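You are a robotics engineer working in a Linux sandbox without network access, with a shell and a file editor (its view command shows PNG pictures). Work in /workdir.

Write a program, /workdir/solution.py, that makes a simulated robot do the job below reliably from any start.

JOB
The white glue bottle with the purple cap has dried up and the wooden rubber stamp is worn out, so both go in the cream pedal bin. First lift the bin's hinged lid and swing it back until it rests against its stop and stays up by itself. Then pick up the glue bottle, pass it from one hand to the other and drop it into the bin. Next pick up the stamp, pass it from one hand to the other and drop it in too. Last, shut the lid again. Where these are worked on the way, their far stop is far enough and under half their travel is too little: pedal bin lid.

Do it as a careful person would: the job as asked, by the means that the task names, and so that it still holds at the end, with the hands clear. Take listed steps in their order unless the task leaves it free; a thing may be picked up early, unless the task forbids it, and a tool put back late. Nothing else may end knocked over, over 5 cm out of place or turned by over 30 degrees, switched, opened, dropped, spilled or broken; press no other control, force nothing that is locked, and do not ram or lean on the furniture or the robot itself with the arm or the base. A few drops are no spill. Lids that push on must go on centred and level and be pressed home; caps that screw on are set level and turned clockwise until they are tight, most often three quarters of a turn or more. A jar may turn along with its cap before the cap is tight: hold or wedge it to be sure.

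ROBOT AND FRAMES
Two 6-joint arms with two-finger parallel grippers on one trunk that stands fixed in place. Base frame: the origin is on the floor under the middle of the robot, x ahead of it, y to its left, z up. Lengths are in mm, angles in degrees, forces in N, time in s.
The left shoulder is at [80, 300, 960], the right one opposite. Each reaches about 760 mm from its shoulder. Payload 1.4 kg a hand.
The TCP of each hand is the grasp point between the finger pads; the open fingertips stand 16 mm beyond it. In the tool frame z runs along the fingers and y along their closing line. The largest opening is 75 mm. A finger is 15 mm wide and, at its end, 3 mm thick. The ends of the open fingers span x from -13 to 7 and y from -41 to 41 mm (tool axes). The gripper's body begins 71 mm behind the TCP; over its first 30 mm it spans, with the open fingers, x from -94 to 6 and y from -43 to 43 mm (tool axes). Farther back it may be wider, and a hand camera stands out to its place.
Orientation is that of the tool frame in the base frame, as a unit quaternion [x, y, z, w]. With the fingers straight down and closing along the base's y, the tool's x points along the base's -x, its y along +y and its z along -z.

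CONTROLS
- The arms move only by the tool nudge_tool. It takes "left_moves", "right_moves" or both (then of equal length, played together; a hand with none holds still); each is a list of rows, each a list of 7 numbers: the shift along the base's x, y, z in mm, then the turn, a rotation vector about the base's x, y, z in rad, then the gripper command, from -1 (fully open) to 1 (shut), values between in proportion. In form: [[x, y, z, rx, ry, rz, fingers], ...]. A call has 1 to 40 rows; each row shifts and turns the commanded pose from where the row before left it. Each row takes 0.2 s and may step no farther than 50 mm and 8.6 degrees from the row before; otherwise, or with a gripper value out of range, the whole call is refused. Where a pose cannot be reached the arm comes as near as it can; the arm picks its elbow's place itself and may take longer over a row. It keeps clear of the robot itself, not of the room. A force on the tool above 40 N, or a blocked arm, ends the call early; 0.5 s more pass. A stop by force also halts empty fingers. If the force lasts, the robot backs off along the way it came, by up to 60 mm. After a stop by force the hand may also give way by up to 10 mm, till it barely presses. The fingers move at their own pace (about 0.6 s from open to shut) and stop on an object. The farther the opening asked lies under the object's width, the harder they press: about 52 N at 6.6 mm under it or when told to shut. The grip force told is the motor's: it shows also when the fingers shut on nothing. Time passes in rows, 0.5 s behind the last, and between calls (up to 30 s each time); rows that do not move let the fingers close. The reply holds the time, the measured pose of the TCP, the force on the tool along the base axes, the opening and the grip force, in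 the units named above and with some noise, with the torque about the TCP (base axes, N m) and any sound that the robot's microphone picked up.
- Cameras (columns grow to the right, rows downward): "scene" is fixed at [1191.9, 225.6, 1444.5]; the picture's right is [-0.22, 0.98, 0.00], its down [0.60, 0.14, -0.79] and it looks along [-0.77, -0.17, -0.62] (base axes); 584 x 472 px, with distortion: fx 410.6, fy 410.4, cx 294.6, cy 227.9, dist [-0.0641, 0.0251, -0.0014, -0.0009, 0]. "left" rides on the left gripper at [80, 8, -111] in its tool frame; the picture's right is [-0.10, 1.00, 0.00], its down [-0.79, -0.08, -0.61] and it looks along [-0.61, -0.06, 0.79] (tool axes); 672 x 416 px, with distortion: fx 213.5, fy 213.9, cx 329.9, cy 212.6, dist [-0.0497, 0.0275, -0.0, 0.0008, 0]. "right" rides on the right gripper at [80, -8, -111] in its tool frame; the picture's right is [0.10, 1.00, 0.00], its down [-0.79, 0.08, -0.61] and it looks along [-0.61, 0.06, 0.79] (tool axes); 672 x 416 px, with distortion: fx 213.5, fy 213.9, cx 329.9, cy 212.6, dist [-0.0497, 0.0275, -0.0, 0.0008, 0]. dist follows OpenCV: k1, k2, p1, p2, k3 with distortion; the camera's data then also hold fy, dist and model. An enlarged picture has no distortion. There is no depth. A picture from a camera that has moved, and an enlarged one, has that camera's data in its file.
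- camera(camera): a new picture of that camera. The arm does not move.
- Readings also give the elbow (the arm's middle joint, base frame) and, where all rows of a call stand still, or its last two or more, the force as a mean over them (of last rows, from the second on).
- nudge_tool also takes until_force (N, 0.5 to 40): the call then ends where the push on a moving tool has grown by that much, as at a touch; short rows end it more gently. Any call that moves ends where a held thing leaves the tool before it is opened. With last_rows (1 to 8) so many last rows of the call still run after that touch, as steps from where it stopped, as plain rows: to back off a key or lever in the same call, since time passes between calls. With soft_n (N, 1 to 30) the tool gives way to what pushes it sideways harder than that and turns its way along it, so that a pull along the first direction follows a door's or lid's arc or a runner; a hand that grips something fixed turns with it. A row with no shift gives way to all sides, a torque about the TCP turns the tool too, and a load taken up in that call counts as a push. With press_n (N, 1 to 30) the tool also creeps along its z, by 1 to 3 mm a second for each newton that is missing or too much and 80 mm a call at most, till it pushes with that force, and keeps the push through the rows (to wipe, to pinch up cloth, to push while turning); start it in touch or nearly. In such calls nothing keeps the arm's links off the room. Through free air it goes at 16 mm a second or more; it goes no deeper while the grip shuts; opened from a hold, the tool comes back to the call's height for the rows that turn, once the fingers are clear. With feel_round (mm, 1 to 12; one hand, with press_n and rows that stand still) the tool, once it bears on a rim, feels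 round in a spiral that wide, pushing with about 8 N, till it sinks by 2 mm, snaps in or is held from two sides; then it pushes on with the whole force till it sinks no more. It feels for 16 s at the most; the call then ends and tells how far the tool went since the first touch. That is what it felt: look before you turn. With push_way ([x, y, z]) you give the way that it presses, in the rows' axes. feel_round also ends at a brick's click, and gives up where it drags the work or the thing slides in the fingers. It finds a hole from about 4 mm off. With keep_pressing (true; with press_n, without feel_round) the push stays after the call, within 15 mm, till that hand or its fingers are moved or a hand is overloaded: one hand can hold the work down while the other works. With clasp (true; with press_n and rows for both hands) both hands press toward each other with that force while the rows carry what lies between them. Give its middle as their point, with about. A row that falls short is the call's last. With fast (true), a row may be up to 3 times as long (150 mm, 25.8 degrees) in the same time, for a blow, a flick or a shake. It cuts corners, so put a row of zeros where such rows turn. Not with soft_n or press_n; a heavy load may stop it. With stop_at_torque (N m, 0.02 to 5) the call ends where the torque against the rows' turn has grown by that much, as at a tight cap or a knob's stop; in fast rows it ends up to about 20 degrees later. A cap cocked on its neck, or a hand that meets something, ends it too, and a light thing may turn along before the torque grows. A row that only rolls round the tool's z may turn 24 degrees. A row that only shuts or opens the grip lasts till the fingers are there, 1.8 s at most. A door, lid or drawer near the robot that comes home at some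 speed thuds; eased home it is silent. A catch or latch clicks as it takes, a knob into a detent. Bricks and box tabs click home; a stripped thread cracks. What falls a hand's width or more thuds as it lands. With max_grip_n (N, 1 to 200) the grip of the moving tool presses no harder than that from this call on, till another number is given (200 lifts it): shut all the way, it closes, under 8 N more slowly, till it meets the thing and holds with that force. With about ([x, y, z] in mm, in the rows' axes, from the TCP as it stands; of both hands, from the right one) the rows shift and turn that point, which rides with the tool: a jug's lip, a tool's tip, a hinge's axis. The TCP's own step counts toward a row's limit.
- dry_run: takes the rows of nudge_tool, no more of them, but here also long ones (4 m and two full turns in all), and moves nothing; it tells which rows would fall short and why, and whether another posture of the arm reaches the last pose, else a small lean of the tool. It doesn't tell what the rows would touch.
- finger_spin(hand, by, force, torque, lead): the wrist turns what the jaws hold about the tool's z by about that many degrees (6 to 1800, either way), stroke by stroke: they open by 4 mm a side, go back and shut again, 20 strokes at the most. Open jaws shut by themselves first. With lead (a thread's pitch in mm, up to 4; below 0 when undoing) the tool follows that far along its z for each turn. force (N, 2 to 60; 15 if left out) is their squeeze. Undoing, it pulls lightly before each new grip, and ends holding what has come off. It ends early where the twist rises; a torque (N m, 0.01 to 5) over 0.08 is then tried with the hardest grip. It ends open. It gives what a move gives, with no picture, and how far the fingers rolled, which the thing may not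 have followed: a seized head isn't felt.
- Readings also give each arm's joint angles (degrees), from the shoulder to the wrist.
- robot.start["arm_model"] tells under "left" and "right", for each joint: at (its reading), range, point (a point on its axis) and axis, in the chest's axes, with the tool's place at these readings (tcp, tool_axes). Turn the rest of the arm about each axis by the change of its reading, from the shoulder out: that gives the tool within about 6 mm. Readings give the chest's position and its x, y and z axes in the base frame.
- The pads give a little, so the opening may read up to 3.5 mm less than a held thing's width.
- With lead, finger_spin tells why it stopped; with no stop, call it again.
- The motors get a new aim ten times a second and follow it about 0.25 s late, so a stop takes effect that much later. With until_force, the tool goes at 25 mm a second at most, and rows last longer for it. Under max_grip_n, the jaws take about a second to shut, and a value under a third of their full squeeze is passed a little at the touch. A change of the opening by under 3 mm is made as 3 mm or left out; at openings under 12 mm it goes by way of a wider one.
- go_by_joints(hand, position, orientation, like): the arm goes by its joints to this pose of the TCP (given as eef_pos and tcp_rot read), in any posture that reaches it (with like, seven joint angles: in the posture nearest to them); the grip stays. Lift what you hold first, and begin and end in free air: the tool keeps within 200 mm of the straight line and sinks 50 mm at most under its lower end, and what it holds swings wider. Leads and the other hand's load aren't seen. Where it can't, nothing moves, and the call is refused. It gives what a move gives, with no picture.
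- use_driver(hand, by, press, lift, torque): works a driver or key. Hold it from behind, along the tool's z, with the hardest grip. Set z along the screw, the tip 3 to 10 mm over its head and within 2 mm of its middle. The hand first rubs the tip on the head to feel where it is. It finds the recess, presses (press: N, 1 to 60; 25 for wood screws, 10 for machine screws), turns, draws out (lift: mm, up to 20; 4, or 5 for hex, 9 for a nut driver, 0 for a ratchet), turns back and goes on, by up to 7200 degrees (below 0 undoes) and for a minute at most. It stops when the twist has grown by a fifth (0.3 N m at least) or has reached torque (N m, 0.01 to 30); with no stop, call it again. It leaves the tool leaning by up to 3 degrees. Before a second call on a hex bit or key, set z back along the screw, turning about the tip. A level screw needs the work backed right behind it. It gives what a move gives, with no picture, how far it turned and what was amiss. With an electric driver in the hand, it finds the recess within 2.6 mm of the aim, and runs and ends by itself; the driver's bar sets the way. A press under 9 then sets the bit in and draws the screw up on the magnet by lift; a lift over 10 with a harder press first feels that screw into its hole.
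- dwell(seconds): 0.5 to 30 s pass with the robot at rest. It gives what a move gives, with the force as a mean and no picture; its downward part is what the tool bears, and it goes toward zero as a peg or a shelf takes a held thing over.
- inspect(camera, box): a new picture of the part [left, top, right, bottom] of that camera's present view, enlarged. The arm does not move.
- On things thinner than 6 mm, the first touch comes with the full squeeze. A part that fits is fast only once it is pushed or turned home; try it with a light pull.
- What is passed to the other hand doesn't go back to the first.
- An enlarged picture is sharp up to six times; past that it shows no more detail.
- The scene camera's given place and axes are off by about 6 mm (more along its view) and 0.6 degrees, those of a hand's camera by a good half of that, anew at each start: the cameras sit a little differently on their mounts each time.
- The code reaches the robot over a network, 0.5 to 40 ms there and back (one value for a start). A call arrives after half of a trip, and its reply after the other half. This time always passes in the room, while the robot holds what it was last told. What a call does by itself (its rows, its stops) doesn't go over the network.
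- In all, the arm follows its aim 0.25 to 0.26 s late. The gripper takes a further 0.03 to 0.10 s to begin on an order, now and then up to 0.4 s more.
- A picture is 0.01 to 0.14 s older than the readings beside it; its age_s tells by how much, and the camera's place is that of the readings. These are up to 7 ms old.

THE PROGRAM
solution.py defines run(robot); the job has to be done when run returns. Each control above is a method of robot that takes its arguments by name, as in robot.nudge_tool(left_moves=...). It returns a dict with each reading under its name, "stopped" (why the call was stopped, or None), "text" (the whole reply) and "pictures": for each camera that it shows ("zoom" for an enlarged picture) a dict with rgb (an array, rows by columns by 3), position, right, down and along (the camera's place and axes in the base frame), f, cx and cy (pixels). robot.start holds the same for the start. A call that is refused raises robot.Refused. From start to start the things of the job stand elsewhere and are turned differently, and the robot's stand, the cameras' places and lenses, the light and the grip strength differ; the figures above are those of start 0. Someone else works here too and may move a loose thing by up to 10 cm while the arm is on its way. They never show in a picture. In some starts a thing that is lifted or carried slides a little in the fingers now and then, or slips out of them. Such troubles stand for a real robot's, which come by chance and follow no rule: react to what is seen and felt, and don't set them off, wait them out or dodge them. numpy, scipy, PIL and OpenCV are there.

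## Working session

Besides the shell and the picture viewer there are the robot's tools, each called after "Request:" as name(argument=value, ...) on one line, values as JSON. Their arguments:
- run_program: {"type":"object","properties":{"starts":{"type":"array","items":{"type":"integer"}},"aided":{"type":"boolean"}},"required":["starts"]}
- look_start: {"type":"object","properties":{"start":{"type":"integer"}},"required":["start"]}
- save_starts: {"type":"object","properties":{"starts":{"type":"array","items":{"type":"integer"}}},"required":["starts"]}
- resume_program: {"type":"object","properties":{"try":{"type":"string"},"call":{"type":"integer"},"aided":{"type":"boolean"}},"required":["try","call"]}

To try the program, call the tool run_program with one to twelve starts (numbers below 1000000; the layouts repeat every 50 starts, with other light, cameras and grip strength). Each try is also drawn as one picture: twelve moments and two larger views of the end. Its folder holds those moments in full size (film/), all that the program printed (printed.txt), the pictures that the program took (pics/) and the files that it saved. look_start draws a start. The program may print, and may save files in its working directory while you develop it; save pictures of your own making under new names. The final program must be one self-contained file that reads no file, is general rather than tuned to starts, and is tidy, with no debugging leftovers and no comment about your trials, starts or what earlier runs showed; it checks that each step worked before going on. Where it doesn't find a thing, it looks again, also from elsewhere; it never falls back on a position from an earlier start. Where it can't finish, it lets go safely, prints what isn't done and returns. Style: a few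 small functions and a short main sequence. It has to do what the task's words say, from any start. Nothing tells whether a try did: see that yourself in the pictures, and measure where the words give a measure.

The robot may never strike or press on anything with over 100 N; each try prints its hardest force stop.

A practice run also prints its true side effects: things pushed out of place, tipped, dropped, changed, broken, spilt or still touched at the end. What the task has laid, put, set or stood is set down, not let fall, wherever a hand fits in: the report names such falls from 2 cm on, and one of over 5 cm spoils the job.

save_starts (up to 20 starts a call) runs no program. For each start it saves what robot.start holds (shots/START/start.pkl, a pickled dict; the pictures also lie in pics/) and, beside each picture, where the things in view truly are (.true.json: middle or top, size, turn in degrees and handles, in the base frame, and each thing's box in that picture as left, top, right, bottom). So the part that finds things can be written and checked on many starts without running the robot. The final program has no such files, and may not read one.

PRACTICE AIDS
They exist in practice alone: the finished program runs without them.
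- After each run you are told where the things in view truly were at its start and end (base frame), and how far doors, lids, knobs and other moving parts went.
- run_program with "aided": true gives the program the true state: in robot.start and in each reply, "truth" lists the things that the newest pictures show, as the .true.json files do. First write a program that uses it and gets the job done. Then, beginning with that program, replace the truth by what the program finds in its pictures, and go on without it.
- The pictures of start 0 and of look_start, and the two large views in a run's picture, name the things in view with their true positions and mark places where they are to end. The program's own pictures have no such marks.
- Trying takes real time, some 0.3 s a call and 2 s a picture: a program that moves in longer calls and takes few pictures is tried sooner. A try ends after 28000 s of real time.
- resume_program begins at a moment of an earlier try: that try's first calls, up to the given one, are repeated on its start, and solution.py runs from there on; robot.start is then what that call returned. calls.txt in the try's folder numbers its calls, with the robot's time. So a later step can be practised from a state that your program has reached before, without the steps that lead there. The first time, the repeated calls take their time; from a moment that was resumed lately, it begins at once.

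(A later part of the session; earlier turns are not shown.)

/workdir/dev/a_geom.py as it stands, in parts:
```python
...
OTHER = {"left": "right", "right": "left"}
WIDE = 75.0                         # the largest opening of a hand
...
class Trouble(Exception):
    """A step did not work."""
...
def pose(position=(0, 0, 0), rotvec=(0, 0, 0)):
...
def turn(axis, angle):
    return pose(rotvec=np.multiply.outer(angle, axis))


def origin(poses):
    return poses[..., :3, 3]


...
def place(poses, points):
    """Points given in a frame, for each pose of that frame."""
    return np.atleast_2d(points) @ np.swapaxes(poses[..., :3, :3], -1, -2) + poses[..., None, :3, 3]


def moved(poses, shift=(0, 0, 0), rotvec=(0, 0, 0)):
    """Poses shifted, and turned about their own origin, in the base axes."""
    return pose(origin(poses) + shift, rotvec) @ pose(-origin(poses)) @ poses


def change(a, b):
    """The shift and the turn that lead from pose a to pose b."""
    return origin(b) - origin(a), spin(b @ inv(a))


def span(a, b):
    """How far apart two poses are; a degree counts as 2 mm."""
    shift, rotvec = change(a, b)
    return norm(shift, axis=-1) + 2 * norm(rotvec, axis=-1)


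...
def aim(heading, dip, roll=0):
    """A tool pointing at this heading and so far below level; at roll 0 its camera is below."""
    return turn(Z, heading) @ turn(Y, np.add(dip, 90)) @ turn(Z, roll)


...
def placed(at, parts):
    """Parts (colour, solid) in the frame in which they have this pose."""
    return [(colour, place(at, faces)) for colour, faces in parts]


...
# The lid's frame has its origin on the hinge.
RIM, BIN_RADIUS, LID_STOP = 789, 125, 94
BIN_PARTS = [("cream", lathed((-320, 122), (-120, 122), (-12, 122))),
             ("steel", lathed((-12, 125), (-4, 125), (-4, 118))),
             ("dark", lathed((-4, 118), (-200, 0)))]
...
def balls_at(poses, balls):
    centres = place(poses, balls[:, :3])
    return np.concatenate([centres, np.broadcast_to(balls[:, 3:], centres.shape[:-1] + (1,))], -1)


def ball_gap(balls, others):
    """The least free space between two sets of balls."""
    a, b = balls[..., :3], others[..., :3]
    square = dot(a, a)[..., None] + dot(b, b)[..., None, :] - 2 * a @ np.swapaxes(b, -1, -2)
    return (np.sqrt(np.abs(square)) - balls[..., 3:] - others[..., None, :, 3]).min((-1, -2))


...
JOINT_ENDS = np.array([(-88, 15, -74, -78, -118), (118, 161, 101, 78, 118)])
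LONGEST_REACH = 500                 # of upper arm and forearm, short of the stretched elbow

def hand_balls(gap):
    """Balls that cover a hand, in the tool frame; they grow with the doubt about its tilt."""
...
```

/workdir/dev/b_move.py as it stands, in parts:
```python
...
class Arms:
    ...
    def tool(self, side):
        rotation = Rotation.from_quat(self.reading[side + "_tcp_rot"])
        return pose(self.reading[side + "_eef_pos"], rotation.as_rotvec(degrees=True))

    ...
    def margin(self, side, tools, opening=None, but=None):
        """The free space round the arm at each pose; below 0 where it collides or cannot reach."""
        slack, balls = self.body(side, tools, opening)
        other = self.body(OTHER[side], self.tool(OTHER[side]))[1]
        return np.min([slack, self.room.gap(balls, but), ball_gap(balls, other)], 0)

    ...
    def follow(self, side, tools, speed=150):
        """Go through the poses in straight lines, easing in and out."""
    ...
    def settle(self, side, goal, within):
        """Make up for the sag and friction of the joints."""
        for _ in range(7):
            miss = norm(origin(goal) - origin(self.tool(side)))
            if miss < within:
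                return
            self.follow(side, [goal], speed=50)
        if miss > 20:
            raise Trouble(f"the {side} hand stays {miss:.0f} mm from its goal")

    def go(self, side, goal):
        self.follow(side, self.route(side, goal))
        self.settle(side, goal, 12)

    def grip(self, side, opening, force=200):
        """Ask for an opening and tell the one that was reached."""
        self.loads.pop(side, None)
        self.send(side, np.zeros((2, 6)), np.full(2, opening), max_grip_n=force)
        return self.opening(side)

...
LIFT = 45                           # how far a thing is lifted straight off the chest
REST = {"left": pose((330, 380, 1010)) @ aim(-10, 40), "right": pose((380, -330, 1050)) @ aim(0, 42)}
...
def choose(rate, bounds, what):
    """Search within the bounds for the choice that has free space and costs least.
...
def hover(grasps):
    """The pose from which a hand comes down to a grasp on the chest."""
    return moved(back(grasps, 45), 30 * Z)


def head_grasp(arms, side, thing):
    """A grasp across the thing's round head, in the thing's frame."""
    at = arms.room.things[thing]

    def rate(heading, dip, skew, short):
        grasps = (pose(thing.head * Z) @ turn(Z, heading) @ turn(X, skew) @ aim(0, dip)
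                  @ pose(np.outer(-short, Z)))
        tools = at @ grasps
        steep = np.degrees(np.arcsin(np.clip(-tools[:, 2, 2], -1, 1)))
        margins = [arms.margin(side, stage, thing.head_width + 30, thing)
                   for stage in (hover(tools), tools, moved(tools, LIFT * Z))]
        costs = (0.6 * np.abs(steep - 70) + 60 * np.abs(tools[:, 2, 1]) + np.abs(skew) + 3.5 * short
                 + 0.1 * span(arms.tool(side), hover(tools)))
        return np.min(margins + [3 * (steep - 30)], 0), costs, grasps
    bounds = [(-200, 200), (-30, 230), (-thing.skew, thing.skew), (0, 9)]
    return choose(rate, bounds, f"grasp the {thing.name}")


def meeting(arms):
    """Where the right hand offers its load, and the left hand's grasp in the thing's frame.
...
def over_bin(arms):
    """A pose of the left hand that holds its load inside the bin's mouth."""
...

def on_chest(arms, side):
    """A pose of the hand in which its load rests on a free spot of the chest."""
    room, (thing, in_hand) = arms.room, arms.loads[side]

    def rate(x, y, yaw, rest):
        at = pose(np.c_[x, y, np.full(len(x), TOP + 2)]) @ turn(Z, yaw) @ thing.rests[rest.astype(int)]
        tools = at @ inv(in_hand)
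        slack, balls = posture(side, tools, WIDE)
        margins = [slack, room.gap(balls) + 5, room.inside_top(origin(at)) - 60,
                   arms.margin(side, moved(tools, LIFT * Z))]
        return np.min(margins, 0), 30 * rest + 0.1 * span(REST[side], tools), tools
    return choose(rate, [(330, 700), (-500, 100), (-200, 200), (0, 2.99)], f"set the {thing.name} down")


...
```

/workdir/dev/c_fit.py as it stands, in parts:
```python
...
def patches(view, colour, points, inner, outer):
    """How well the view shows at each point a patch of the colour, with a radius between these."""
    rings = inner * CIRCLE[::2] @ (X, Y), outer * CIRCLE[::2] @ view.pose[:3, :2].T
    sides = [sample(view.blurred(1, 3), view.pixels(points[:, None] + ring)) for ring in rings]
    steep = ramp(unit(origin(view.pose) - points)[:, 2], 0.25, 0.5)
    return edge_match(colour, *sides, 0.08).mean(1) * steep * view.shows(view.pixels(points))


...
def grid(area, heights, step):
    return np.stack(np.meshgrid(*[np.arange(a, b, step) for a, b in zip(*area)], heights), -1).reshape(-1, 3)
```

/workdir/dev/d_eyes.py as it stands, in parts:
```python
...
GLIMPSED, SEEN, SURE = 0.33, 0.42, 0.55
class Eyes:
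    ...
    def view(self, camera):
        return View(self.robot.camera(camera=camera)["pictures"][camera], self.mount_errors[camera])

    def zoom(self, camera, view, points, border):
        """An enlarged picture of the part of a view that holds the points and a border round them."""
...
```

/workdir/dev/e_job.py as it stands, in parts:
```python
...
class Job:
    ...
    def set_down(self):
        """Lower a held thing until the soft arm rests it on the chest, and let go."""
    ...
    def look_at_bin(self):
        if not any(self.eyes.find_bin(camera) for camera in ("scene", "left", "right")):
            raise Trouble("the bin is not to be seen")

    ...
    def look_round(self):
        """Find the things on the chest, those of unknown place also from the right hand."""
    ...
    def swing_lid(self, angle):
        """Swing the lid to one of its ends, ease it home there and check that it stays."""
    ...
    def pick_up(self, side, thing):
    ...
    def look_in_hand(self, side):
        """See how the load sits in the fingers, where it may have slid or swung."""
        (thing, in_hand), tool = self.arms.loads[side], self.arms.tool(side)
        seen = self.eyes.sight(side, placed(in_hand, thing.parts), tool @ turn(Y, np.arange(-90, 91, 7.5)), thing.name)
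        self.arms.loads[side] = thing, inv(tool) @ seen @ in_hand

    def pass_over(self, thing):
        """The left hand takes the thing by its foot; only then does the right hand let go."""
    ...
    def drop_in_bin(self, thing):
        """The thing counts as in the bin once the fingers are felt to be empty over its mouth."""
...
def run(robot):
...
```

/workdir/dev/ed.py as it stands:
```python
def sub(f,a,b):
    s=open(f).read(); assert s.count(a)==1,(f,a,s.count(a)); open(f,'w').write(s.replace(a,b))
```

```bash
cd /workdir/dev && cat c_fit.py d_eyes.py
```

```text
# ---------------------------------------------------------------- fitting shapes to pictures

# Tones are the logarithms of red, green and blue; these weights bring out a hue in them.
HUES = {"purple": (0.3, -1.3, 1), "green": (-1, 1, 0), "wood": (0.4, 0.6, -1)}


def ramp(value, low, high):
    return np.clip((value - low) / (high - low), 0, 1)


def contrast(a, b):
    """The difference between tones; a change of hue counts more than one of light."""
    red, green, blue = np.moveaxis(a - b, -1, 0)
    return np.sqrt(green ** 2 + 3 * (red - green) ** 2 + 3 * (blue - green) ** 2)


def edge_match(colour, inner, outer, clutter):
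    """How well the tones on the two sides of an outline suit a part of that colour, 0 to 1."""
    if colour in HUES:
        hue = np.float32(HUES[colour])
        suits = ramp(inner @ hue, 0.15, 0.3) * ramp((inner - outer) @ hue, -0.12, 0.15)
    elif colour == "dark":
        suits = ramp(outer[..., 1] - inner[..., 1], 0, 0.3)
    else:
        suits = ramp(inner[..., 1], 3.6 if colour == "cream" else 0, 4.4)
    step = contrast(inner, outer)
    return suits * step / (step + clutter)


class View:
    """A picture with its camera."""

    def __init__(self, picture, mount_error=(0, 0, 0)):
        axes = Rotation.from_matrix(np.array([picture[k] for k in ("right", "down", "along")]).T)
        self.pose = pose(picture["position"], axes.as_rotvec(degrees=True)) @ pose(mount_error)
        self.focal = np.array([picture["f"], picture.get("fy", picture["f"])])
        self.centre = np.array([picture["cx"], picture["cy"]])
        self.dist = picture.get("dist", (0, 0))
        self.size = np.array(picture["rgb"].shape[1::-1])
        self.tones = tones = np.log(np.asarray(picture["rgb"], np.float32) + 10)
        self.blurred = cache(lambda a, b: cv2.blur(cv2.blur(tones, (a, a)), (b, b)))

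    def bulge(self, flat):
        square = np.minimum(dot(flat, flat), 4)[..., None]
        return 1 + square * (self.dist[0] + square * self.dist[1])

    def depth(self, points):
        return np.maximum((points - origin(self.pose)) @ self.pose[:3, 2], 10)

    def scale(self, point):
        """Pixels per mm at a point."""
        return self.focal[0] / self.depth(point)

    def pixels(self, points):
        flat = (points - origin(self.pose)) @ self.pose[:3, :2] / self.depth(points)[..., None]
        return self.centre + self.focal * flat * self.bulge(flat)

    def points(self, pixels, depths):
        flat = seen = (pixels - self.centre) / self.focal
        for _ in range(5):
            flat = seen / self.bulge(flat)
        return place(self.pose, np.c_[flat, np.ones(len(flat))] * depths[:, None])

    def shows(self, pixels):
        return ((pixels > 2) & (pixels < self.size - 3)).all(-1)

    def outline(self, parts, at):
        """The outline of the parts at a pose: by colour, points in their frame and normals."""
        colours = np.concatenate([[colour] * len(faces) for colour, faces in parts])
        faces = place(at, np.vstack([faces for _, faces in parts]))
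        middles, polygons = faces.mean(1), np.int32(16 * self.pixels(faces))
        rays = middles - origin(self.pose)
        front = np.flatnonzero(dot(np.cross(faces[:, 2] - faces[:, 0], faces[:, 3] - faces[:, 1]), rays) < 0)
        shown = np.full(self.size[::-1], -1, np.int16)
        for k in front[np.argsort(-norm(rays[front], axis=1))].tolist():
            cv2.fillConvexPoly(shown, polygons[k], k, shift=4)
        found, sliver = [], np.ones((int(2 * self.scale(middles.mean(0))) | 1,) * 2, np.uint8)
        for colour in np.unique(colours):
            region = np.uint8(np.r_[colours == colour, False]).take(shown)
            region = cv2.morphologyEx(region, cv2.MORPH_OPEN, sliver)
            for line in cv2.findContours(region, cv2.RETR_EXTERNAL, cv2.CHAIN_APPROX_NONE)[0]:
                line = line[:, 0]
                normals = unit(np.roll(line, -4, 0) - np.roll(line, 4, 0))[:, ::-1] * (-1, 1)
                keep = np.flatnonzero(self.shows(line))[::2 + len(line) // 130]
                if len(keep) > 8:
                    depths = self.depth(middles[shown[line[keep, 1], line[keep, 0]]])
                    found.append((colour, place(inv(at), self.points(line[keep], depths)), normals[keep]))
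        return found

    def scorer(self, parts, at, grain):
        """A function that rates poses near this one by edges about grain mm wide."""
        outline = self.outline(parts, at)
        width = max(1.2, grain * self.scale(origin(at)))
        tones = self.blurred(int(width) | 1, int(1.4 * width + 1) | 1)

        def score(poses):
            marks = [np.zeros((len(poses), 1))]
            for colour, points, normals in outline:
                pixels = self.pixels(place(poses, points))
                inner, outer, before, after = (sample(tones, pixels + sign * width * way)
                                               for way in (normals, normals[:, ::-1] * (1, -1)) for sign in (-1, 1))
                marks.append(edge_match(colour, inner, outer, 1.5 * contrast(before, after) + 0.08))
            return np.hstack(marks).mean(1)
        return score


def sample(image, pixels):
    return cv2.remap(image, np.float32(pixels), None, cv2.INTER_LINEAR, borderMode=cv2.BORDER_REPLICATE)


def fit(view, parts, guess, doubt, coarsest):
    """Draw a guessed pose to the edges in the view. Returns its score, 0 to 1, and the pose.

    doubt tells how far off the guess may be: shifts along, then turns about, the base axes.
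    """
    def poses(errors):
        return moved(guess, errors[..., :3] * doubt[:3], errors[..., 3:] * doubt[3:])

    error, spread = np.zeros(6), np.eye(6)
    for grain in np.geomspace(coarsest, 0.8, 5):
        score = view.scorer(parts, poses(error), grain)
        spread = spread + np.diag(np.minimum(grain / np.array(doubt), 0.5) ** 2)
        for _ in range(3):
            errors = rng.multivariate_normal(error, spread, 300)
            chosen = errors[np.argsort(0.004 * dot(errors, errors) - score(poses(errors)))[:25]]
            error, spread = chosen.mean(0), (chosen - error).T @ (chosen - error) / len(chosen)
    return view.scorer(parts, poses(error), grain)(poses(error)[None])[0], poses(error)


def best_fit(view, parts, guesses, doubt):
    """The best of six fits that begin near the most promising of the guesses."""
    errors = rng.normal(0, 0.7, (80, 6)) * doubt
    starts = moved(np.array(guesses)[:, None], errors[:, :3], errors[:, 3:])
    marks = np.array([view.scorer(parts, at, 3)(near) for at, near in zip(guesses, starts)])
    fits = []
    for k, grain in zip(np.resize(np.argsort(-marks.max(1))[:4], 6), (2.5, 4, 3, 2.5, 3.5, 2)):
        fits.append(fit(view, parts, starts[k, marks[k].argmax()], doubt, grain))
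        marks[k, marks[k].argmax()] = 0
    return max(fits, key=lambda found: found[0])


def patches(view, colour, points, inner, outer):
    """How well the view shows at each point a patch of the colour, with a radius between these."""
    rings = inner * CIRCLE[::2] @ (X, Y), outer * CIRCLE[::2] @ view.pose[:3, :2].T
    sides = [sample(view.blurred(1, 3), view.pixels(points[:, None] + ring)) for ring in rings]
    steep = ramp(unit(origin(view.pose) - points)[:, 2], 0.25, 0.5)
    return edge_match(colour, *sides, 0.08).mean(1) * steep * view.shows(view.pixels(points))


def peaks(view, points, marks, apart, count):
    """The points with the best marks that lie so far apart in the view."""
    pixels = view.pixels(points)
    while count and marks.max() > 0.08:
        k, count = marks.argmax(), count - 1
        yield points[k]
        marks = marks * (norm(pixels - pixels[k], axis=1) > apart * view.scale(points[k]))


def grid(area, heights, step):
    return np.stack(np.meshgrid(*[np.arange(a, b, step) for a, b in zip(*area)], heights), -1).reshape(-1, 3)


# ---------------------------------------------------------------- looking

FINGERTIPS = np.array([(5.8, -39.4, 15), (5.8, 39.4, 15)])      # of the open hand, in the tool frame
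DOUBT = {"scene": (8, 8, 3, 0.5, 0.5, 8), "left": (9, 9, 9, 3, 3, 5), "right": (9, 9, 9, 3, 3, 5)}
# Scores of a fit: enough where a thing is expected, enough in a search, enough to end the search.
GLIMPSED, SEEN, SURE = 0.33, 0.42, 0.55


class Eyes:
    """The three cameras. What they find is entered in the room."""

    def __init__(self, robot, room):
        self.robot, self.room = robot, room
        self.mount_errors = {camera: np.zeros(3) for camera in DOUBT}

    def view(self, camera):
        return View(self.robot.camera(camera=camera)["pictures"][camera], self.mount_errors[camera])

    def zoom(self, camera, view, points, border):
        """An enlarged picture of the part of a view that holds the points and a border round them."""
        pixels = np.clip(view.pixels(points), 0, view.size)
        reach = np.ptp(pixels, axis=0) / 2 + border * view.scale(points.mean(0))
        half = np.clip((reach / view.size).max(), 1 / 12, 1 / 2) * view.size
        middle = np.clip((pixels.min(0) + pixels.max(0)) / 2, half, view.size - half)
        reply = self.robot.inspect(camera=camera, box=np.r_[middle - half, middle + half].astype(int).tolist())
        return View(reply["pictures"]["zoom"], self.mount_errors[camera])

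    def calibrate_hand(self, side, tool):
        """Learn where a hand's camera sits from where it sees the dark fingertips against the wall."""
        tips = place(tool, FINGERTIPS)
        view = self.zoom(side, self.view(side), tips, 25)
        light = cv2.blur(view.tones.mean(-1), (3, 3))
        labels = cv2.connectedComponents(np.uint8(light < np.median(light) - 0.5))[1]
        dark = np.argwhere(labels)
        if len(dark):
            nearest = dark[cKDTree(dark[:, ::-1]).query(view.pixels(tips - 15 * tool[:3, 2]))[1]]
            ends = [np.argwhere(labels == labels[row, column])[:30, ::-1].mean(0) for row, column in nearest]
            rays = view.points(np.array(ends), view.depth(tips)) - origin(view.pose)
            rays *= norm(tips[0] - tips[1]) / max(norm(rays[0] - rays[1]), 1)
            error = place(inv(view.pose), tips - rays).mean(0)
            if norm(error) < 18:
                self.mount_errors[side] = error

    def calibrate_scene(self, shift):
        """Shift the scene camera, and with it all that it has found."""
        self.mount_errors["scene"] += shift @ View(self.robot.start["pictures"]["scene"]).pose[:3, :3]
        self.room.bin = moved(self.room.bin, shift)
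        self.room.things = {thing: moved(at, shift) for thing, at in self.room.things.items()}

    def find_bin(self, camera):
        """Search the view for the bin and measure the angle of its lid."""
        view, doubt = self.view(camera), np.multiply(DOUBT[camera], (2, 2, 2, 1, 1, 0.5))
        area = grid([(250, -50), (850, 500)], RIM, 10)
        fits = [(*fit(view, bin_parts(angle), pose(spot), doubt, 10), angle)
                for angle, colour in ((0, "cream"), (LID_STOP, "dark"))
                for spot in peaks(view, area, patches(view, colour, area, 100, 140), 40, 3)]
        if not fits:
            return False
        _, at, angle = max(fits, key=lambda found: found[0])
        close = self.zoom(camera, view, corners(LID_PARTS, at @ lid_pose([0, angle])), 50)
        score, seen = best_fit(close, bin_parts(angle), [at], doubt / 2)
        if angle:
            lids = seen @ lid_pose(np.arange(70, 100, 3))
            angle = spin(inv(seen) @ best_fit(close, LID_PARTS, lids, (1, 1, 1, 2, 0.2, 0.2))[1])[0]
        if score > SEEN:
            self.room.bin, self.room.lid_angle = levelled(pose(RIM * Z), seen), angle
        return score > SEEN

    def find(self, camera, thing, view=None):
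        """Search the chest's top for a thing, standing or lying."""
        view, head = view or self.view(camera), pose(thing.head * Z)
        heads = (pose(TOP * Z) @ turn(Z, np.arange(0, 360, 15))[:, None] @ thing.rests @ head).reshape(-1, 4, 4)
        area = grid(origin(self.room.bin)[:2] + TOP_AREA + [[-50], [50]], origin(heads)[:2, 2], 5)
        marks = (patches(view, thing.parts[0][0], area, 0.35 * thing.head_width, 0.7 * thing.head_width)
                 * patches(view, thing.parts[1][0], area * (1, 1, 0) + (TOP + 14) * Z, 10, 40))
        eye, best = origin(view.pose), SEEN
        for spot in peaks(view, area, marks, 0.7 * thing.head_width, 4):
            along = (origin(heads)[:, 2:] - eye[2]) / (spot[2] - eye[2])
            guesses = moved(heads, eye + along * (spot - eye) - origin(heads))
            guesses = guesses[self.room.inside_top(origin(back(guesses, 0.6 * thing.head))) > -10]
            if not len(guesses):
                continue
            close = self.zoom(camera, view, spot[None], thing.head + 30)
            score, seen = best_fit(close, placed(inv(head), thing.parts), guesses, DOUBT[camera])
            if score > best:
                best = score
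                self.room.things[thing] = levelled(guesses[span(guesses, seen).argmin()], seen) @ inv(head)
            if best > SURE:
                break
        return best > SEEN

    def sight(self, side, parts, guesses, what, doubt=1):
        """The pose, near one of the guesses, at which a hand's camera sees the parts."""
        close = self.zoom(side, self.view(side), corners(parts, guesses), 30)
        score, seen = best_fit(close, parts, guesses, np.multiply(DOUBT[side], doubt))
        if score < GLIMPSED:
            raise Trouble(f"the {side} hand does not see the {what} where it should be")
        return seen
```

```bash
cd /workdir/dev && cat e_job.py
```

```text
# ---------------------------------------------------------------- the job

class Job:
    """The steps of the job. Each checks its result and raises Trouble where that is amiss."""

    def __init__(self, robot):
        self.room = Room()
        self.arms, self.eyes = Arms(robot, self.room), Eyes(robot, self.room)
        self.errors = (Trouble, robot.Refused)
        self.on_top, self.passed = [BOTTLE, STAMP, JAR], []

    def attempt(self, step, *arguments):
        """Do a step; after a trouble, get the hands clear and go on from what is then the case.

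        After every second trouble, and so after the last, a held thing is set down as well.
        """
        for afresh in (False, True) * 3:
            try:
                step(*arguments)
                return True
            except self.errors as trouble:
                print(f"Trouble: {trouble}.")
                self.clear_hands()
                with suppress(*self.errors):
                    if afresh:
                        self.set_down()
                    self.look_at_bin()
        return False

    def clear_hands(self):
        """Withdraw each hand but the one that is to keep hold of a thing."""
        keeper = min(self.arms.loads, default=None)
        for side in OTHER:
            if side != keeper and self.room.bin is not None:
                with suppress(*self.errors):
                    self.withdraw(side)

    def withdraw(self, side):
        arms = self.arms
        arms.grip(side, max(arms.asked[side], 60))
        away = back(arms.tool(side), 70)
        here, there = arms.margin(side, np.array([arms.tool(side), away]))
        if span(arms.tool(side), REST[side]) > 50 and there > min(here, 0):
            arms.follow(side, [away], speed=100)
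        arms.go(side, REST[side])

    def set_down(self):
        """Lower a held thing until the soft arm rests it on the chest, and let go."""
        for side, (thing, in_hand) in list(self.arms.loads.items()):
            goal = on_chest(self.arms, side)
            self.arms.go(side, moved(goal, LIFT * Z))
            with suppress(Trouble):
                self.arms.follow(side, [moved(goal, -12 * Z)], speed=30)
            self.room.things[thing] = goal @ in_hand
            self.withdraw(side)

    def get_ready(self):
        for side in OTHER:
            self.arms.follow(side, [moved(self.arms.tool(side), 60 * Z), REST[side]])
            self.eyes.calibrate_hand(side, self.arms.tool(side))
        self.look_at_bin()
        self.look_round()

    def look_at_bin(self):
        if not any(self.eyes.find_bin(camera) for camera in ("scene", "left", "right")):
            raise Trouble("the bin is not to be seen")

    def glance(self):
        """Bring the places of the things on the chest up to date, as far as the scene shows them."""
        view = self.eyes.view("scene")
        for thing in self.on_top:
            self.eyes.find("scene", thing, view)

    def look_round(self):
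        """Find the things on the chest, those of unknown place also from the right hand."""
        self.glance()
        for lookout in LOOKOUTS:
            with suppress(Trouble):
                for thing in self.on_top:
                    if thing not in self.room.things:
                        self.arms.go("right", lookout)
                        self.eyes.find("right", thing)

    def close_in(self, side, parts, goal, distance, what, doubt=1):
        """Steer a hand to a goal by its own camera; the parts are given in the goal's frame."""
        goal = self.eyes.sight(side, parts, [goal], what, doubt)
        self.arms.follow(side, [back(goal, distance + 20), back(goal, distance)], speed=70)
        goal = self.eyes.sight(side, parts, [goal], what, doubt=0.5)
        self.arms.settle(side, goal, 2)

    def take_tab(self):
        arms, room = self.arms, self.room
        grasp, lid = at_tab(room.lid_angle), lid_pose(room.lid_angle)
        goal = room.bin @ grasp
        arms.go("left", moved(back(goal, 55), 35 * lid[:3, 2]))
        arms.grip("left", 45)
        self.close_in("left", placed(inv(grasp), bin_parts(room.lid_angle)), goal, 20, "lid")
        if room.lid_angle == 0:
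            self.eyes.calibrate_scene(change(goal, arms.tool("left"))[0] * (0.3, 1, 0))
        if not 2.5 < arms.grip("left", 0, force=16) < 18:
            raise Trouble("the fingers missed the lid's tab")

    def turn_lid(self, angle, speed):
        """Lead the held tab along its arc, from the angle at which the hand is now."""
        tool = self.arms.tool("left")
        _, y, z = origin(inv(self.room.bin @ lid_pose(0)) @ tool)
        arc = self.room.bin @ at_tab(np.linspace(np.degrees(np.arctan2(z, y)), angle, 25))
        self.arms.follow("left", moved(arc, *change(arc[0], tool)), speed)

    def swing_lid(self, angle):
        """Swing the lid to one of its ends, ease it home there and check that it stays."""
        way = 1 if angle == LID_STOP else -1
        for _ in range(2):
            if way * (angle - self.room.lid_angle) > 3:
                self.take_tab()
                self.turn_lid(angle - 7 * way, speed=80)
                self.turn_lid(angle + 3 * way, speed=10)
                self.arms.ease_open("left", 40)
                self.withdraw("left")
                self.look_at_bin()
        if way * (angle - self.room.lid_angle) > 10:
            raise Trouble(f"the lid stands at {self.room.lid_angle:.0f} degrees")

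    def hover_over(self, side, thing):
        """Bring a hand above a thing, following it if it is moved meanwhile. Returns the grasp."""
        arms, things = self.arms, self.room.things
        grasp = head_grasp(arms, side, thing)
        for _ in range(4):
            arms.go(side, hover(things[thing] @ grasp))
            del things[thing]
            self.glance()
            self.eyes.find(side, thing)
            if thing not in things:
                raise Trouble(f"the {thing.name} is no longer in sight")
            grasp = head_grasp(arms, side, thing)
            if span(arms.tool(side), hover(things[thing] @ grasp)) < 50:
                return grasp
        raise Trouble(f"the {thing.name} is not where it seemed to be")

    def pick_up(self, side, thing):
        arms = self.arms
        grasp = self.hover_over(side, thing)
        arms.grip(side, thing.head_width + 30)
        self.close_in(side, placed(inv(grasp), thing.parts), self.room.things[thing] @ grasp, 10, thing.name)
        if abs(arms.grip(side, 0) - thing.head_width + 1) > 6:
            raise Trouble(f"the fingers missed the head of the {thing.name}")
        arms.loads[side] = thing, inv(grasp)
        del self.room.things[thing]
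        arms.follow(side, [moved(arms.tool(side), LIFT * Z)], speed=80)

    def look_in_hand(self, side):
        """See how the load sits in the fingers, where it may have slid or swung."""
        (thing, in_hand), tool = self.arms.loads[side], self.arms.tool(side)
        seen = self.eyes.sight(side, placed(in_hand, thing.parts), tool @ turn(Y, np.arange(-90, 91, 7.5)), thing.name)
        self.arms.loads[side] = thing, inv(tool) @ seen @ in_hand

    def pass_over(self, thing):
        """The left hand takes the thing by its foot; only then does the right hand let go."""
        arms = self.arms
        with suppress(Trouble):
            self.look_in_hand("right")
        offer, grasp = meeting(arms)
        arms.go("right", offer)
        goal = arms.tool("right") @ arms.loads["right"][1] @ grasp
        arms.grip("left", WIDE)
        arms.go("left", back(goal, 80))
        self.close_in("left", placed(inv(grasp), thing.parts), goal, 55, thing.name, doubt=1.5)
        if abs(arms.grip("left", 0) - thing.foot_width) > 7:
            raise Trouble(f"the left hand missed the {thing.name}")
        arms.loads["left"] = thing, inv(grasp)
        arms.grip("right", 60)
        self.passed.append(thing)
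        self.withdraw("right")

    def drop_in_bin(self, thing):
        """The thing counts as in the bin once the fingers are felt to be empty over its mouth."""
        arms, room = self.arms, self.room
        goal, in_hand = over_bin(arms), arms.loads["left"][1]
        try:
            arms.go("left", moved(goal, 135 * Z))
            seen = self.eyes.sight("left", placed(inv(goal) @ room.bin, BIN_PARTS), [goal], "open bin")
            goal = moved(goal, change(goal, seen)[0] * (1, 1, 0))
            arms.follow("left", [moved(goal, 110 * Z), goal], speed=100)
            arms.grip("left", WIDE)
            if arms.grip("left", 0) > 6:
                arms.loads["left"] = thing, in_hand
                raise Trouble(f"the {thing.name} is caught in the fingers")
        finally:
            middle = place(inv(room.bin) @ arms.tool("left") @ in_hand, thing.head / 2 * Z)[0]
            if not arms.loads and norm(middle[:2]) < BIN_RADIUS:
                self.on_top.remove(thing)
        arms.follow("left", [moved(goal, 135 * Z)])

    def throw_away(self, thing):
        if self.room.lid_angle == 0:
            self.set_down()
            self.swing_lid(LID_STOP)
        if thing in self.on_top and not self.arms.loads:
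            self.look_round()
            if thing not in self.room.things:
                raise Trouble(f"the {thing.name} is not on the chest")
            side = "left" if thing in self.passed else "right"
            self.arms.go(OTHER[side], REST[OTHER[side]])
            self.pick_up(side, thing)
        if "right" in self.arms.loads:
            self.pass_over(thing)
        if "left" in self.arms.loads:
            self.drop_in_bin(thing)
        self.arms.go("left", REST["left"])


def run(robot):
    job = Job(robot)
    steps = [("find the bin", job.get_ready),
             ("open the lid", job.swing_lid, LID_STOP),
             ("throw the glue bottle away", job.throw_away, BOTTLE),
             ("throw the stamp away", job.throw_away, STAMP),
             ("shut the lid", job.swing_lid, 0)]
    while steps and job.attempt(*steps[0][1:]):
        steps.pop(0)
    if steps:
        print("Not done: " + ", ".join(step[0] for step in steps) + ".")
    else:
        print("The glue bottle and the stamp are in the bin and its lid is shut.")
```

```bash
cd /workdir/dev && cat spy.py fault.py plan.py ed.py st.py f.py; ls; ls /workdir
```

```text
# ======================= DEV WRAPPER
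import pickle,time,sys,traceback
np.set_printoptions(precision=1,suppress=True,linewidth=170)
_F=open('dbg.txt','w')
def dbg(*a): print(*a,file=_F,flush=True)
LOG=[]; TAG=['']
class Spy:
    def __init__(s,r): s.r=r; s.start=r.start; s.Refused=r.Refused; s.T={}; s.last=r.start; s.tr(r.start); s.n=0
    def tr(s,r):
        for t in r.get('truth',[]): s.T[t['name']]=t
    def nudge_tool(s,**k):
        k=hook(s,k)
        r=s.last=s.r.nudge_tool(**k); h=list(k)[0][:-6]; s.n+=1; s.tr(r)
        dbg('     ',s.n,h,len(k[h+'_moves']),'t',r['time'],r[h+'_eef_pos'],'F',r[h+'_ft_force'],'gap',r['left_finger_gap'],r['right_finger_gap'],r[h+'_grip_force'],r['stopped'] or '',[l[:90] for l in r['text'].split('\n') if not l.startswith(('left_','right_','chest','time','stopped')) and 'allow' not in l] or '')
        return r
    def keep(s,cam,r,key):
        s.tr(r); s.n+=1; p=dict(r['pictures'][key]); p['rgb']=cv2.imencode('.png',p['rgb'])[1]
        LOG.append(dict(tag=' '.join(TAG[1:]),cam=cam,pic=p,truth=dict(s.T),now={k:v for k,v in s.last.items() if k not in('pictures','text','truth')},err=JOB.eyes.mount_errors[cam.rstrip('z')].copy(),fits=[],bin=JOB.room.bin)); return r
    def camera(s,camera): return s.keep(camera,s.r.camera(camera=camera),camera)
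    def inspect(s,camera,box): return s.keep(camera+'z',s.r.inspect(camera=camera,box=box),'zoom')
def hook(s,k): return k
NAMES={BOTTLE:'glue bottle',STAMP:'rubber stamp',JAR:'glue jar'}
def _wrap(cls,name):
    f=getattr(cls,name)
    def g(self,*a,**k):
        t=' '.join([name]+[getattr(x,'name',str(x)) for x in a if isinstance(x,(str,int,Thing))]); TAG.append(t); dbg(' '*len(TAG)+t)
        try:
            r=f(self,*a,**k); T=SPY.T
            if name=='find':
                th=a[1]; t=T.get(NAMES[th])
                if r: at=self.room.things[th]; c=place(at,{BOTTLE:87.5,STAMP:39,JAR:27}[th]*Z)[0]; dbg('FOUND',a[0],th.name,c,'tilt',round(np.degrees(np.arccos(min(1,at[2,2])))),*(('err',c-t['centre'],round((np.degrees(np.arctan2(at[1,0],at[0,0]))-t['yaw']+90)%180-90),t['tilt']) if t else ()))
                else: dbg('MISSED',a[0],th.name,t and t['centre'])
            if name=='find_bin': dbg('BIN',r,*((origin(self.room.bin),spin(self.room.bin)[2].round(1),round(self.room.lid_angle,1)) if r else ()),*(('true',T['pedal bin']['centre'],T['pedal bin']['yaw'],T['pedal bin lid']['now']) if T else ()))
            if name.startswith('calibrate'): dbg('CAL',self.mount_errors)
            if name=='turn_lid' and T: dbg('LID',T['pedal bin lid']['now'],T['pedal bin']['centre'],T['pedal bin']['tilt'])
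            if name in('close_in',) and T:
                t=T[{'lid':'pedal bin lid','stamp':'rubber stamp'}.get(a[-1],a[-1])]; dbg('TRUEINTOOL',a[-1],place(inv(self.arms.tool(a[0])),t.get('handles',[t['centre']])[0])[0])
            return r
        except Trouble as e:
            if not hasattr(e,'told'): e.told=1; dbg('TROUBLE',e)
            raise
        finally: TAG.pop()
    setattr(cls,name,g)
for n in 'withdraw close_in take_tab turn_lid swing_lid hover_over pick_up look_in_hand pass_over drop_in_bin set_down'.split(): _wrap(Job,n)
for n in 'calibrate_hand calibrate_scene find_bin find'.split(): _wrap(Eyes,n)
_bf=best_fit
def best_fit(view,parts,guesses,doubt):
    t0=time.process_time(); s,at=_bf(view,parts,guesses,doubt); g=np.array(guesses); k=span(g,at).argmin()
    dbg('FIT',len(LOG)-1,TAG[-1],round(s,2),f'{k}/{len(g)}',*change(g[k],at),round(time.process_time()-t0,1)); LOG[-1]['fits'].append(dict(parts=parts,guesses=g,doubt=doubt,score=s,at=at)); return s,at
_Job=Job; _run=run
def Job(r):
    global JOB; JOB=_Job(r); return JOB
def run(robot):
    global SPY; SPY=Spy(robot)
    try: _run(SPY)
    finally: pickle.dump(LOG,open('log.pkl','wb'))
DONE=set()
def faults():
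    if not hasattr(SPY,'lay'): c=SPY.T['glue bottle']['centre']; SPY.lay=LAY[min(LAY,key=lambda k:np.hypot(k[0]-c[0],k[1]-c[1]))]
    return PLAN.get(SPY.lay,'').split()
def once(name,cond):
    if cond and name in faults() and name not in DONE: DONE.add(name); dbg('INJECT',name); return True
def hook(s,k):
    key=list(k)[0]; h=key[:-6]; rows=k[key]; t=' '.join(TAG); moving=np.abs(np.array(rows)[:,:3]).sum()>5; faults()
    def drop(n):
        R=[list(r) for r in rows]+[[0]*6+[1] for _ in range(max(0,n+12-len(rows)))]
        for r in R[n:n+6]: r[6]=-1
        return {**k,key:R}
    if h in JOB.arms.loads and moving:
        c=JOB.arms.loads[h][0].name[0]
        if once(c+'lift','pick_up' in t): return drop(9)
        if once(c+'half','pass_over' in t and h=='right'): return drop(len(rows)//2)
        if once(c+'offer','pass_over' in t and h=='right'): return drop(28)
        if once(c+'left','drop_in' in t): return drop(2)
        if once(c+'bin','drop_in' in t and JOB.arms.tool(h)[1,3]>JOB.room.bin[1,3]-60): return drop(1)
    if once('lid','turn_lid 87' in t): return drop(6)
    if once('lid2','turn_lid 7' in t): return drop(4)
    return k
_hg=head_grasp
def head_grasp(arms,side,thing):
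    if once(thing.name[0]+'moved',True):
        for _ in range(100):
            at=moved(arms.room.things[thing],100*unit(rng.normal(size=3)*(1,1,0)),40*Z)
            if arms.room.inside_top(origin(at))>50 and all(norm(origin(at)-origin(o))>90 for o in arms.room.things.values()): break
        arms.room.things[thing]=at
    return _hg(arms,side,thing)
_me=meeting
def meeting(arms):
    if arms.loads['right'][0].name[0]+'nomeet' in faults(): raise Trouble('injected')
    return _me(arms)
_ob=over_bin
def over_bin(arms):
    if arms.loads['left'][0].name[0]+'nobin' in faults(): raise Trouble('injected')
    return _ob(arms)
PLAN={0:'glift shalf',2:'goffer shalf',3:'gleft sleft',4:'gleft sleft',7:'ghalf soffer lid lid2',8:'gnobin',9:'soffer',10:'gleft sleft'}
def sub(f,a,b):
    s=open(f).read(); assert s.count(a)==1,(f,a,s.count(a)); open(f,'w').write(s.replace(a,b))
import sys,glob,re,numpy as np
np.set_printoptions(precision=1,suppress=True,linewidth=200)
S={};E={}
num=lambda s:np.array([float(x) for x in re.findall(r'-?\d+\.?\d*',s)])
for f in sorted(sum([glob.glob(f'/workdir/runs/{g}/dbg.txt') for g in sys.argv[1:]],[])):
    r=f.split('/')[3].replace('_start','/'); pend=[]; ctx=''
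    for l in open(f):
        w=l.split()
        if w[0]=='FIT':
            m=re.match(r'FIT (\d+) (.*?) (\d\.\d+) (\d+)/(\d+) (\[.*\])',l); k,t,s=m[1],m[2],float(m[3])
            if t.startswith('find '): pend.append((s,f'{r}:{k}'))
            else:
                if t.startswith('find_bin') and m[5]!='1': t+=' lid'
                S.setdefault(t,[]).append((s,f'{r}:{k}'))
                if not t.startswith('find'): n=len(S[t])%2 if t.startswith('close') else ''; E.setdefault(f'{t} {n}',[]).append(num(m[6]))
        elif w[0] in('FOUND','MISSED'):
            t=re.match(r'\w+ ([a-z ]+)',l)[1].strip(); pend.sort()
            if w[0]=='FOUND':
                b=pend.pop(); e=num(l.split('err')[1]) if 'err' in l else np.zeros(5)
                if np.hypot(*e[:2])>35 or ('jar' not in t and abs(e[3])>15 and e[4]<10): print('WRONG',b,l.strip())
                S.setdefault('find '+t,[]).append(b)
                if 'jar' not in t: E.setdefault('find '+t,[]).append(e[:4])
            for s,k in pend: S.setdefault('neg '+t,[]).append((-s,k))
            pend=[]
        elif w[0]=='BIN' and w[1]=='True' and 'true' in l: v=num(l); E.setdefault('bin %d'%(v[9]>45),[]).append(np.r_[v[:2]-v[5:7],v[3],v[4]-v[9]])
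        elif w[0]=='TROUBLE' or 'stopped' in l or 'reach' in l or ('thud' in l and not ctx.startswith('drop')): print(r,ctx,'|',' '.join(w)[:190])
        elif w[0] in('turn_lid','drop_in_bin','pick_up','pass_over','take_tab'): ctx=' '.join(w)
        elif w[0]=='TRUEINTOOL' and w[1]=='lid': E.setdefault('tab in tool',[]).append(num(l))
for t,x in sorted(S.items()): x.sort(); print(t,len(x),'med',x[len(x)//2][0],' '.join(f'{s}@{k}' for s,k in x[:3]))
for t,x in sorted(E.items()): x=np.array(x); print(t,len(x),'mean',x.mean(0).round().astype(int),'sd',x.std(0).round().astype(int),'max',abs(x).max(0).round().astype(int))
exec(open('vis.py').read())
# f.py cols size run:idx,idx ...
for a in sys.argv[3:]:
    r,ks=a.split(':'); L=pickle.load(open(glob.glob(f'/workdir/runs/{r.replace("/","_start")}/log.pkl')[0],'rb'))
    for k in ks.split(','):
        e=L[int(k.rstrip('w'))]; p=dict(e['pic']); p['rgb']=cv2.imdecode(p['rgb'],1); v=View(p,e['err'])
        draw(p,v,[(f['parts'],f['at'],c) for f,c in zip(e['fits'],(G,RED,RED,RED))],f'{r}:{k} '+' '.join('%.2f'%f['score'] for f in e['fits']),crop='w' not in k,size=int(sys.argv[2]))
flush(int(sys.argv[1]))
a_geom.py
aided.py
b_move.py
base.py
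bench.py
c_fit.py
c_see0.py
d_eyes.py
e_job.py
ed.py
f.py
fault.py
final.py
layouts.py
lib.py
mk.sh
mont.py
mv.py
old
p2.py
p3.py
plan.py
refit.py
refit2.py
refit3.py
show.py
spy.py
st.py
t1.py
t2.py
t3.py
t4.py
t5.py
t6.py
t7.py
t8.py
t9.py
tile.py
tr.py
v1.py
v10.py
v11.py
v12.py
v13.py
v14.py
v2.py
v3.py
v4.py
v5.py
v6.py
v7.py
v8.py
v9.py
vis.py
dev
pics
runs
shots
solution.py
start0
view
```

```bash
cd /workdir/dev && cp -r . /tmp/dev_backup_$(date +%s) && cat > /tmp/e1.py <<'EOF'
import sys; sys.path.insert(0,'/workdir/dev')
from ed import sub
sub('b_move.py','''        """Make up for the sag and friction of the joints."""
        for _ in range(7):
            miss = norm(origin(goal) - origin(self.tool(side)))
            if miss < within:
                return
            self.follow(side, [goal], speed=50)
        if miss > 20:
            raise Trouble(f"the {side} hand stays {miss:.0f} mm from its goal")
''','''        """Make up for the sag and friction of the joints, without bearing on what is in the way."""
        lag = np.zeros(3)
        for _ in range(7):
            if norm(origin(goal) - origin(self.tool(side))) < within:
                return
            self.follow(side, [goal], speed=50)
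            lag += origin(goal) - origin(self.tool(side))
            if norm(lag) > 55:
                self.follow(side, [moved(self.tool(side), -lag)], speed=50)
                raise Trouble(f"the {side} hand does not get to its goal")
''')
sub('b_move.py','''    at = arms.room.things[thing]

    def rate(heading, dip, skew, short):''','''    at, opening = arms.room.things[thing], thing.head_width + 30
    trunk = thing.balls[thing.balls[:, 2] < thing.head - 25]

    def rate(heading, dip, skew, short):''')
sub('b_move.py','''        margins = [arms.margin(side, stage, thing.head_width + 30, thing)
                   for stage in (hover(tools), tools, moved(tools, LIFT * Z))]
''','''        margins = [arms.margin(side, stage, opening, thing)
                   for stage in (hover(tools), tools, moved(tools, LIFT * Z))]
        margins += [3 * (steep - 30), 3 * ball_gap(balls_at(grasps, hand_balls(opening)), trunk)]
''')
sub('b_move.py','np.min(margins + [3 * (steep - 30)], 0), costs, grasps','np.min(margins, 0), costs, grasps')
sub('a_geom.py','RIM, BIN_RADIUS, LID_STOP = 789, 125, 94','RIM, BIN_RADIUS, BIN_DEPTH, LID_STOP = 789, 125, 325, 94')
sub('d_eyes.py','''    def sight(self''','''    def sees_in_bin(self, side, thing):
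        """Whether a hand above the bin sees the thing's head at its bottom."""
        area = grid([(-110, -110), (110, 110)], 20 - BIN_DEPTH, 4)
        area = place(self.room.bin, area[norm(area[:, :2], axis=1) < 110])
        close = self.zoom(side, self.view(side), area, 20)
        return head_patches(close, thing, area).max() > SEEN

    def sight(self''')
sub('d_eyes.py','''        marks = (patches(view, thing.parts[0][0], area, 0.35 * thing.head_width, 0.7 * thing.head_width)
''','''        marks = (head_patches(view, thing, area)
''')
sub('c_fit.py','''def peaks(view''','''def head_patches(view, thing, points):
    return patches(view, thing.parts[0][0], points, 0.35 * thing.head_width, 0.7 * thing.head_width)


def peaks(view''')
sub('e_job.py','''        After every second trouble, and so after the last, a held thing is set down as well.
        """
        for afresh in (False, True) * 3:
''','''        A thing that is held through two troubles running, or through the last one, is set down.
        """
        held_before = False
        for tries_left in reversed(range(10)):
''')
sub('e_job.py','''                    if afresh:
                        self.set_down()
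                    self.look_at_bin()
''','''                    if held_before or not tries_left:
                        self.set_down()
                    self.look_at_bin()
                held_before = bool(self.arms.loads)
''')
sub('e_job.py','''        """See how the load sits in the fingers, where it may have slid or swung."""
        (thing, in_hand), tool = self.arms.loads[side], self.arms.tool(side)
        seen = self.eyes.sight(side, placed(in_hand, thing.parts), tool @ turn(Y, np.arange(-90, 91, 7.5)), thing.name)
        self.arms.loads[side] = thing, inv(tool) @ seen @ in_hand
''','''        """See how the load sits in the fingers. Returns how far it has slid or swung there."""
        (thing, in_hand), tool = self.arms.loads[side], self.arms.tool(side)
        seen, swung = tool, tool @ turn(Y, np.arange(-90, 91, 7.5))
        with suppress(Trouble):
            seen = self.eyes.sight(side, placed(in_hand, thing.parts), swung, thing.name)
        self.arms.loads[side] = thing, inv(tool) @ seen @ in_hand
        return span(tool, seen)

    def offer(self, thing):
        """Hold the thing out to the left hand. Returns that hand's grasp."""
        self.look_in_hand("right")
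        for _ in range(3):
            goal, grasp = meeting(self.arms)
            self.arms.go("right", goal)
            if self.look_in_hand("right") < 40:
                return grasp
        raise Trouble(f"the {thing.name} keeps swinging in the fingers")
''')
sub('e_job.py','''        with suppress(Trouble):
            self.look_in_hand("right")
        offer, grasp = meeting(arms)
        arms.go("right", offer)
''','''        grasp = self.offer(thing)
''')
s=open('e_job.py').read()
a=s.index('    def drop_in_bin'); b=s.index('def run(robot)')
s=s[:a]+'''    def drop_in_bin(self, thing):
        """The thing is in the bin once the fingers are felt first full, then empty over its mouth."""
        arms = self.arms
        goal, load = over_bin(arms), arms.loads["left"]
        arms.go("left", moved(goal, 135 * Z))
        seen = self.eyes.sight("left", placed(inv(goal) @ self.room.bin, BIN_PARTS), [goal], "open bin")
        goal = moved(goal, change(goal, seen)[0] * (1, 1, 0))
        try:
            arms.follow("left", [moved(goal, 110 * Z), goal], speed=100)
            arms.grip("left", WIDE)
            if arms.grip("left", 0) > 6:
                arms.loads["left"] = load
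                raise Trouble(f"the {thing.name} is caught in the fingers")
        finally:
            if not arms.loads:
                self.on_top.remove(thing)
        arms.follow("left", [moved(goal, 135 * Z)])

    def look_in_bin(self, thing):
        """A thing that slipped from the left hand and is not on the chest may be in the bin."""
        self.arms.go("left", peep(self.arms))
        if not self.eyes.sees_in_bin("left", thing):
            raise Trouble(f"the {thing.name} is neither on the chest nor in the bin")
        self.on_top.remove(thing)

    def fetch(self, thing):
        """Look for a thing and pick it up: with the right hand unless that has passed it on."""
        side = "left" if thing in self.passed else "right"
        self.look_round()
        self.arms.go(OTHER[side], REST[OTHER[side]])
        if thing in self.room.things:
            self.pick_up(side, thing)
        elif thing in self.passed:
            self.look_in_bin(thing)
        else:
            raise Trouble(f"the {thing.name} is not on the chest")

    def throw_away(self, thing):
        if self.room.lid_angle == 0:
            self.set_down()
            self.swing_lid(LID_STOP)
        if thing in self.on_top and not self.arms.loads:
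            self.fetch(thing)
        if "right" in self.arms.loads:
            self.pass_over(thing)
        if "left" in self.arms.loads:
            self.drop_in_bin(thing)
        self.arms.go("left", REST["left"])


'''+s[b:]
open('e_job.py','w').write(s)
sub('b_move.py','''def on_chest(arms''','''def peep(arms):
    """A pose of the left hand in which its camera looks down into the bin."""
    def rate(heading, dip, height):
        tools = pose(origin(arms.room.bin) + np.outer(height, Z)) @ aim(heading, dip) @ pose(-HAND_CAMERA)
        return arms.margin("left", tools), np.abs(dip - 53) + 0.1 * height, tools
    return choose(rate, [(-70, 40), (30, 75), (60, 200)], "look into the bin")


def on_chest(arms''')
sub('a_geom.py','''LONGEST_REACH = 500 ''','''HAND_CAMERA = np.array([80, 0, -111])
LONGEST_REACH = 500 ''')
EOF
python3 /tmp/e1.py && cat t6.py && cat vis.py
```

```text
from lib import *
import time,sys
exec(open('a_geom.py').read()+open('b_move.py').read())
class Fake:
    def __init__(s,st): s.start=st; s.r=dict(st,stopped=None); s.n=0
    def nudge_tool(s,**k):
        n,rows=list(k.items())[0]; h=n[:-6]; r=s.r=dict(s.r)
        for row in rows:
            assert norm(row[:3])<50 and norm(row[3:6])<np.radians(8.6)
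            r[h+'_eef_pos']=np.add(r[h+'_eef_pos'],row[:3]); r[h+'_tcp_rot']=(Rot.from_rotvec(row[3:6])*Rot.from_quat(r[h+'_tcp_rot'])).as_quat()
            r[h+'_finger_gap']=max(30,(1-row[6])*37.5); s.n+=1
        return r
def hd(T): z=T[:3,2]; return np.array([np.degrees(np.arctan2(z[1],z[0])),np.degrees(np.arcsin(-z[2]))]).round()
for i in map(int,sys.argv[1:]):
    T=truth(i); room=Room(); f=Fake(start(i)); a=Arms(f,room); t0=time.time()
    room.bin=pose([*T['pedal bin']['centre'][:2],RIM])
    for th,n in ((BOTTLE,'glue bottle'),(STAMP,'rubber stamp'),(JAR,'glue jar')): room.things[th]=pose([*T[n]['centre'][:2],TOP],T[n]['yaw']*Z)
    for h in OTHER: a.follow(h,[REST[h]])
    print(i,end=' ');(i,'lid slack',posture('left',room.bin@at_tab(np.arange(0,95,2)),20)[0].min().round())
    room.lid_angle=94
    for th in (BOTTLE,STAMP):
      try:
        at=room.things[th]; g,o=head_grasp(a,'right',th),th.head_width+30; a.go('right',hover(at@g)); m=a.margin('right',at@g,o,th)
        a.follow('right',[at@g]); a.grip('right',0); a.loads['right']=(th,inv(g)); del room.things[th]; a.follow('right',[moved(at@g,35*Z)])
        gi,gr=meeting(a); n0=f.n; a.go('right',gi); n1=f.n; H=gi@inv(g); a.go('left',back(H@gr,80)); a.follow('left',[H@gr]); a.grip('left',0); a.grip('right',o)
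        mm=ball_gap(a.body('left',H@gr)[1],a.body('right',gi)[1])
        a.follow('right',[back(gi,70)]); a.loads['left']=(th,inv(gr)); a.go('right',REST['right'])
        d=over_bin(a); n2=f.n; a.go('left',moved(d,135*Z)); n3=f.n; a.follow('left',[d]); a.grip('left',75); a.follow('left',[moved(d,135*Z)]); a.go('left',REST['left'])
        print('  pick',hd(at@g),m.round(),'meet',origin(H).round(),'in',room.inside_top(place(H,th.head/2*Z)).round(),'tilt',np.degrees(np.arccos(H[2,2])).round(),hd(gi),hd(H@gr),hd(gr)[1],'gap',mm.round(),'drop',(origin(d)-origin(room.bin)).round(),hd(d),'rows',n1-n0,n3-n2,round(time.time()-t0))
      except Trouble as e: print('  ',e); break
import pickle,glob,re,time,sys,json
exec(open('/workdir/dev/a_geom.py').read()+open('/workdir/dev/b_move.py').read()+open('/workdir/dev/c_fit.py').read())
np.set_printoptions(precision=1,suppress=True,linewidth=170,floatmode='fixed')
def entries(g,tag,cam):
    for d in sorted(sum([glob.glob('/workdir/runs/'+x+'/log.pkl') for x in g.split(',')],[])):
        for k,e in enumerate(pickle.load(open(d,'rb'))):
            if re.search(tag,e['tag']) and re.fullmatch(cam,e['cam']):
                e['pic']['rgb']=cv2.imdecode(e['pic']['rgb'],1); e['id']=d.split('/')[3].split('start')[1]+f'/{k}'; yield e
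def tool(e,h): return pose(e['now'][h+'_eef_pos'],Rotation.from_quat(e['now'][h+'_tcp_rot']).as_rotvec(degrees=True))
IM=[]
def draw(pic,v,sets,text='',crop=True,size=300):
    im=np.ascontiguousarray(pic['rgb'][:,:,::-1]).copy(); P=[]
    for parts,at,col in sets:
        for c,p,n in v.outline(parts,at): P+=[(uv,col) for uv in v.pixels(place(at,p))]
    A=np.array([p for p,_ in P]) if P and crop else np.array([[0,0],v.size])
    m=(A.min(0)+A.max(0))/2; h=(A.max(0)-A.min(0)).max()/2*(1.25 if crop else 1); s=size/2/h
    im=cv2.warpAffine(im,np.array([[s,0,size/2-s*m[0]],[0,s,size/2-s*m[1]]]),(size,size))
    for uv,col in P: cv2.circle(im,tuple(int(round(a*4)) for a in (uv-m)*s+size/2),3,col,-1,cv2.LINE_AA,2)
    cv2.putText(im,text,(2,12),0,.42,(255,255,0),1); IM.append(im)
def flush(n=5,out='/workdir/view/a.png'):
    while len(IM)%n: IM.append(IM[0]*0)
    cv2.imwrite(out,np.vstack([np.hstack(IM[k:k+n]) for k in range(0,len(IM),n)])); IM.clear()
NAMES={BOTTLE:'glue bottle',STAMP:'rubber stamp',JAR:'glue jar'}
G=(0,255,0);RED=(0,0,255)
def frame(parts,model):
    """pose of the model in the frame of logged parts"""
    key=lambda F,n:F.reshape(-1,n,4,3)[:,::n//4,0].reshape(-1,3)
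    A=parts[0][1]; B=model[0][1]; A=key(A,len(A)*48//len(B)); B=key(B,48)
    return np.linalg.lstsq(np.c_[B,np.ones(len(B))],np.c_[A,np.ones(len(A))],rcond=None)[0].T
```

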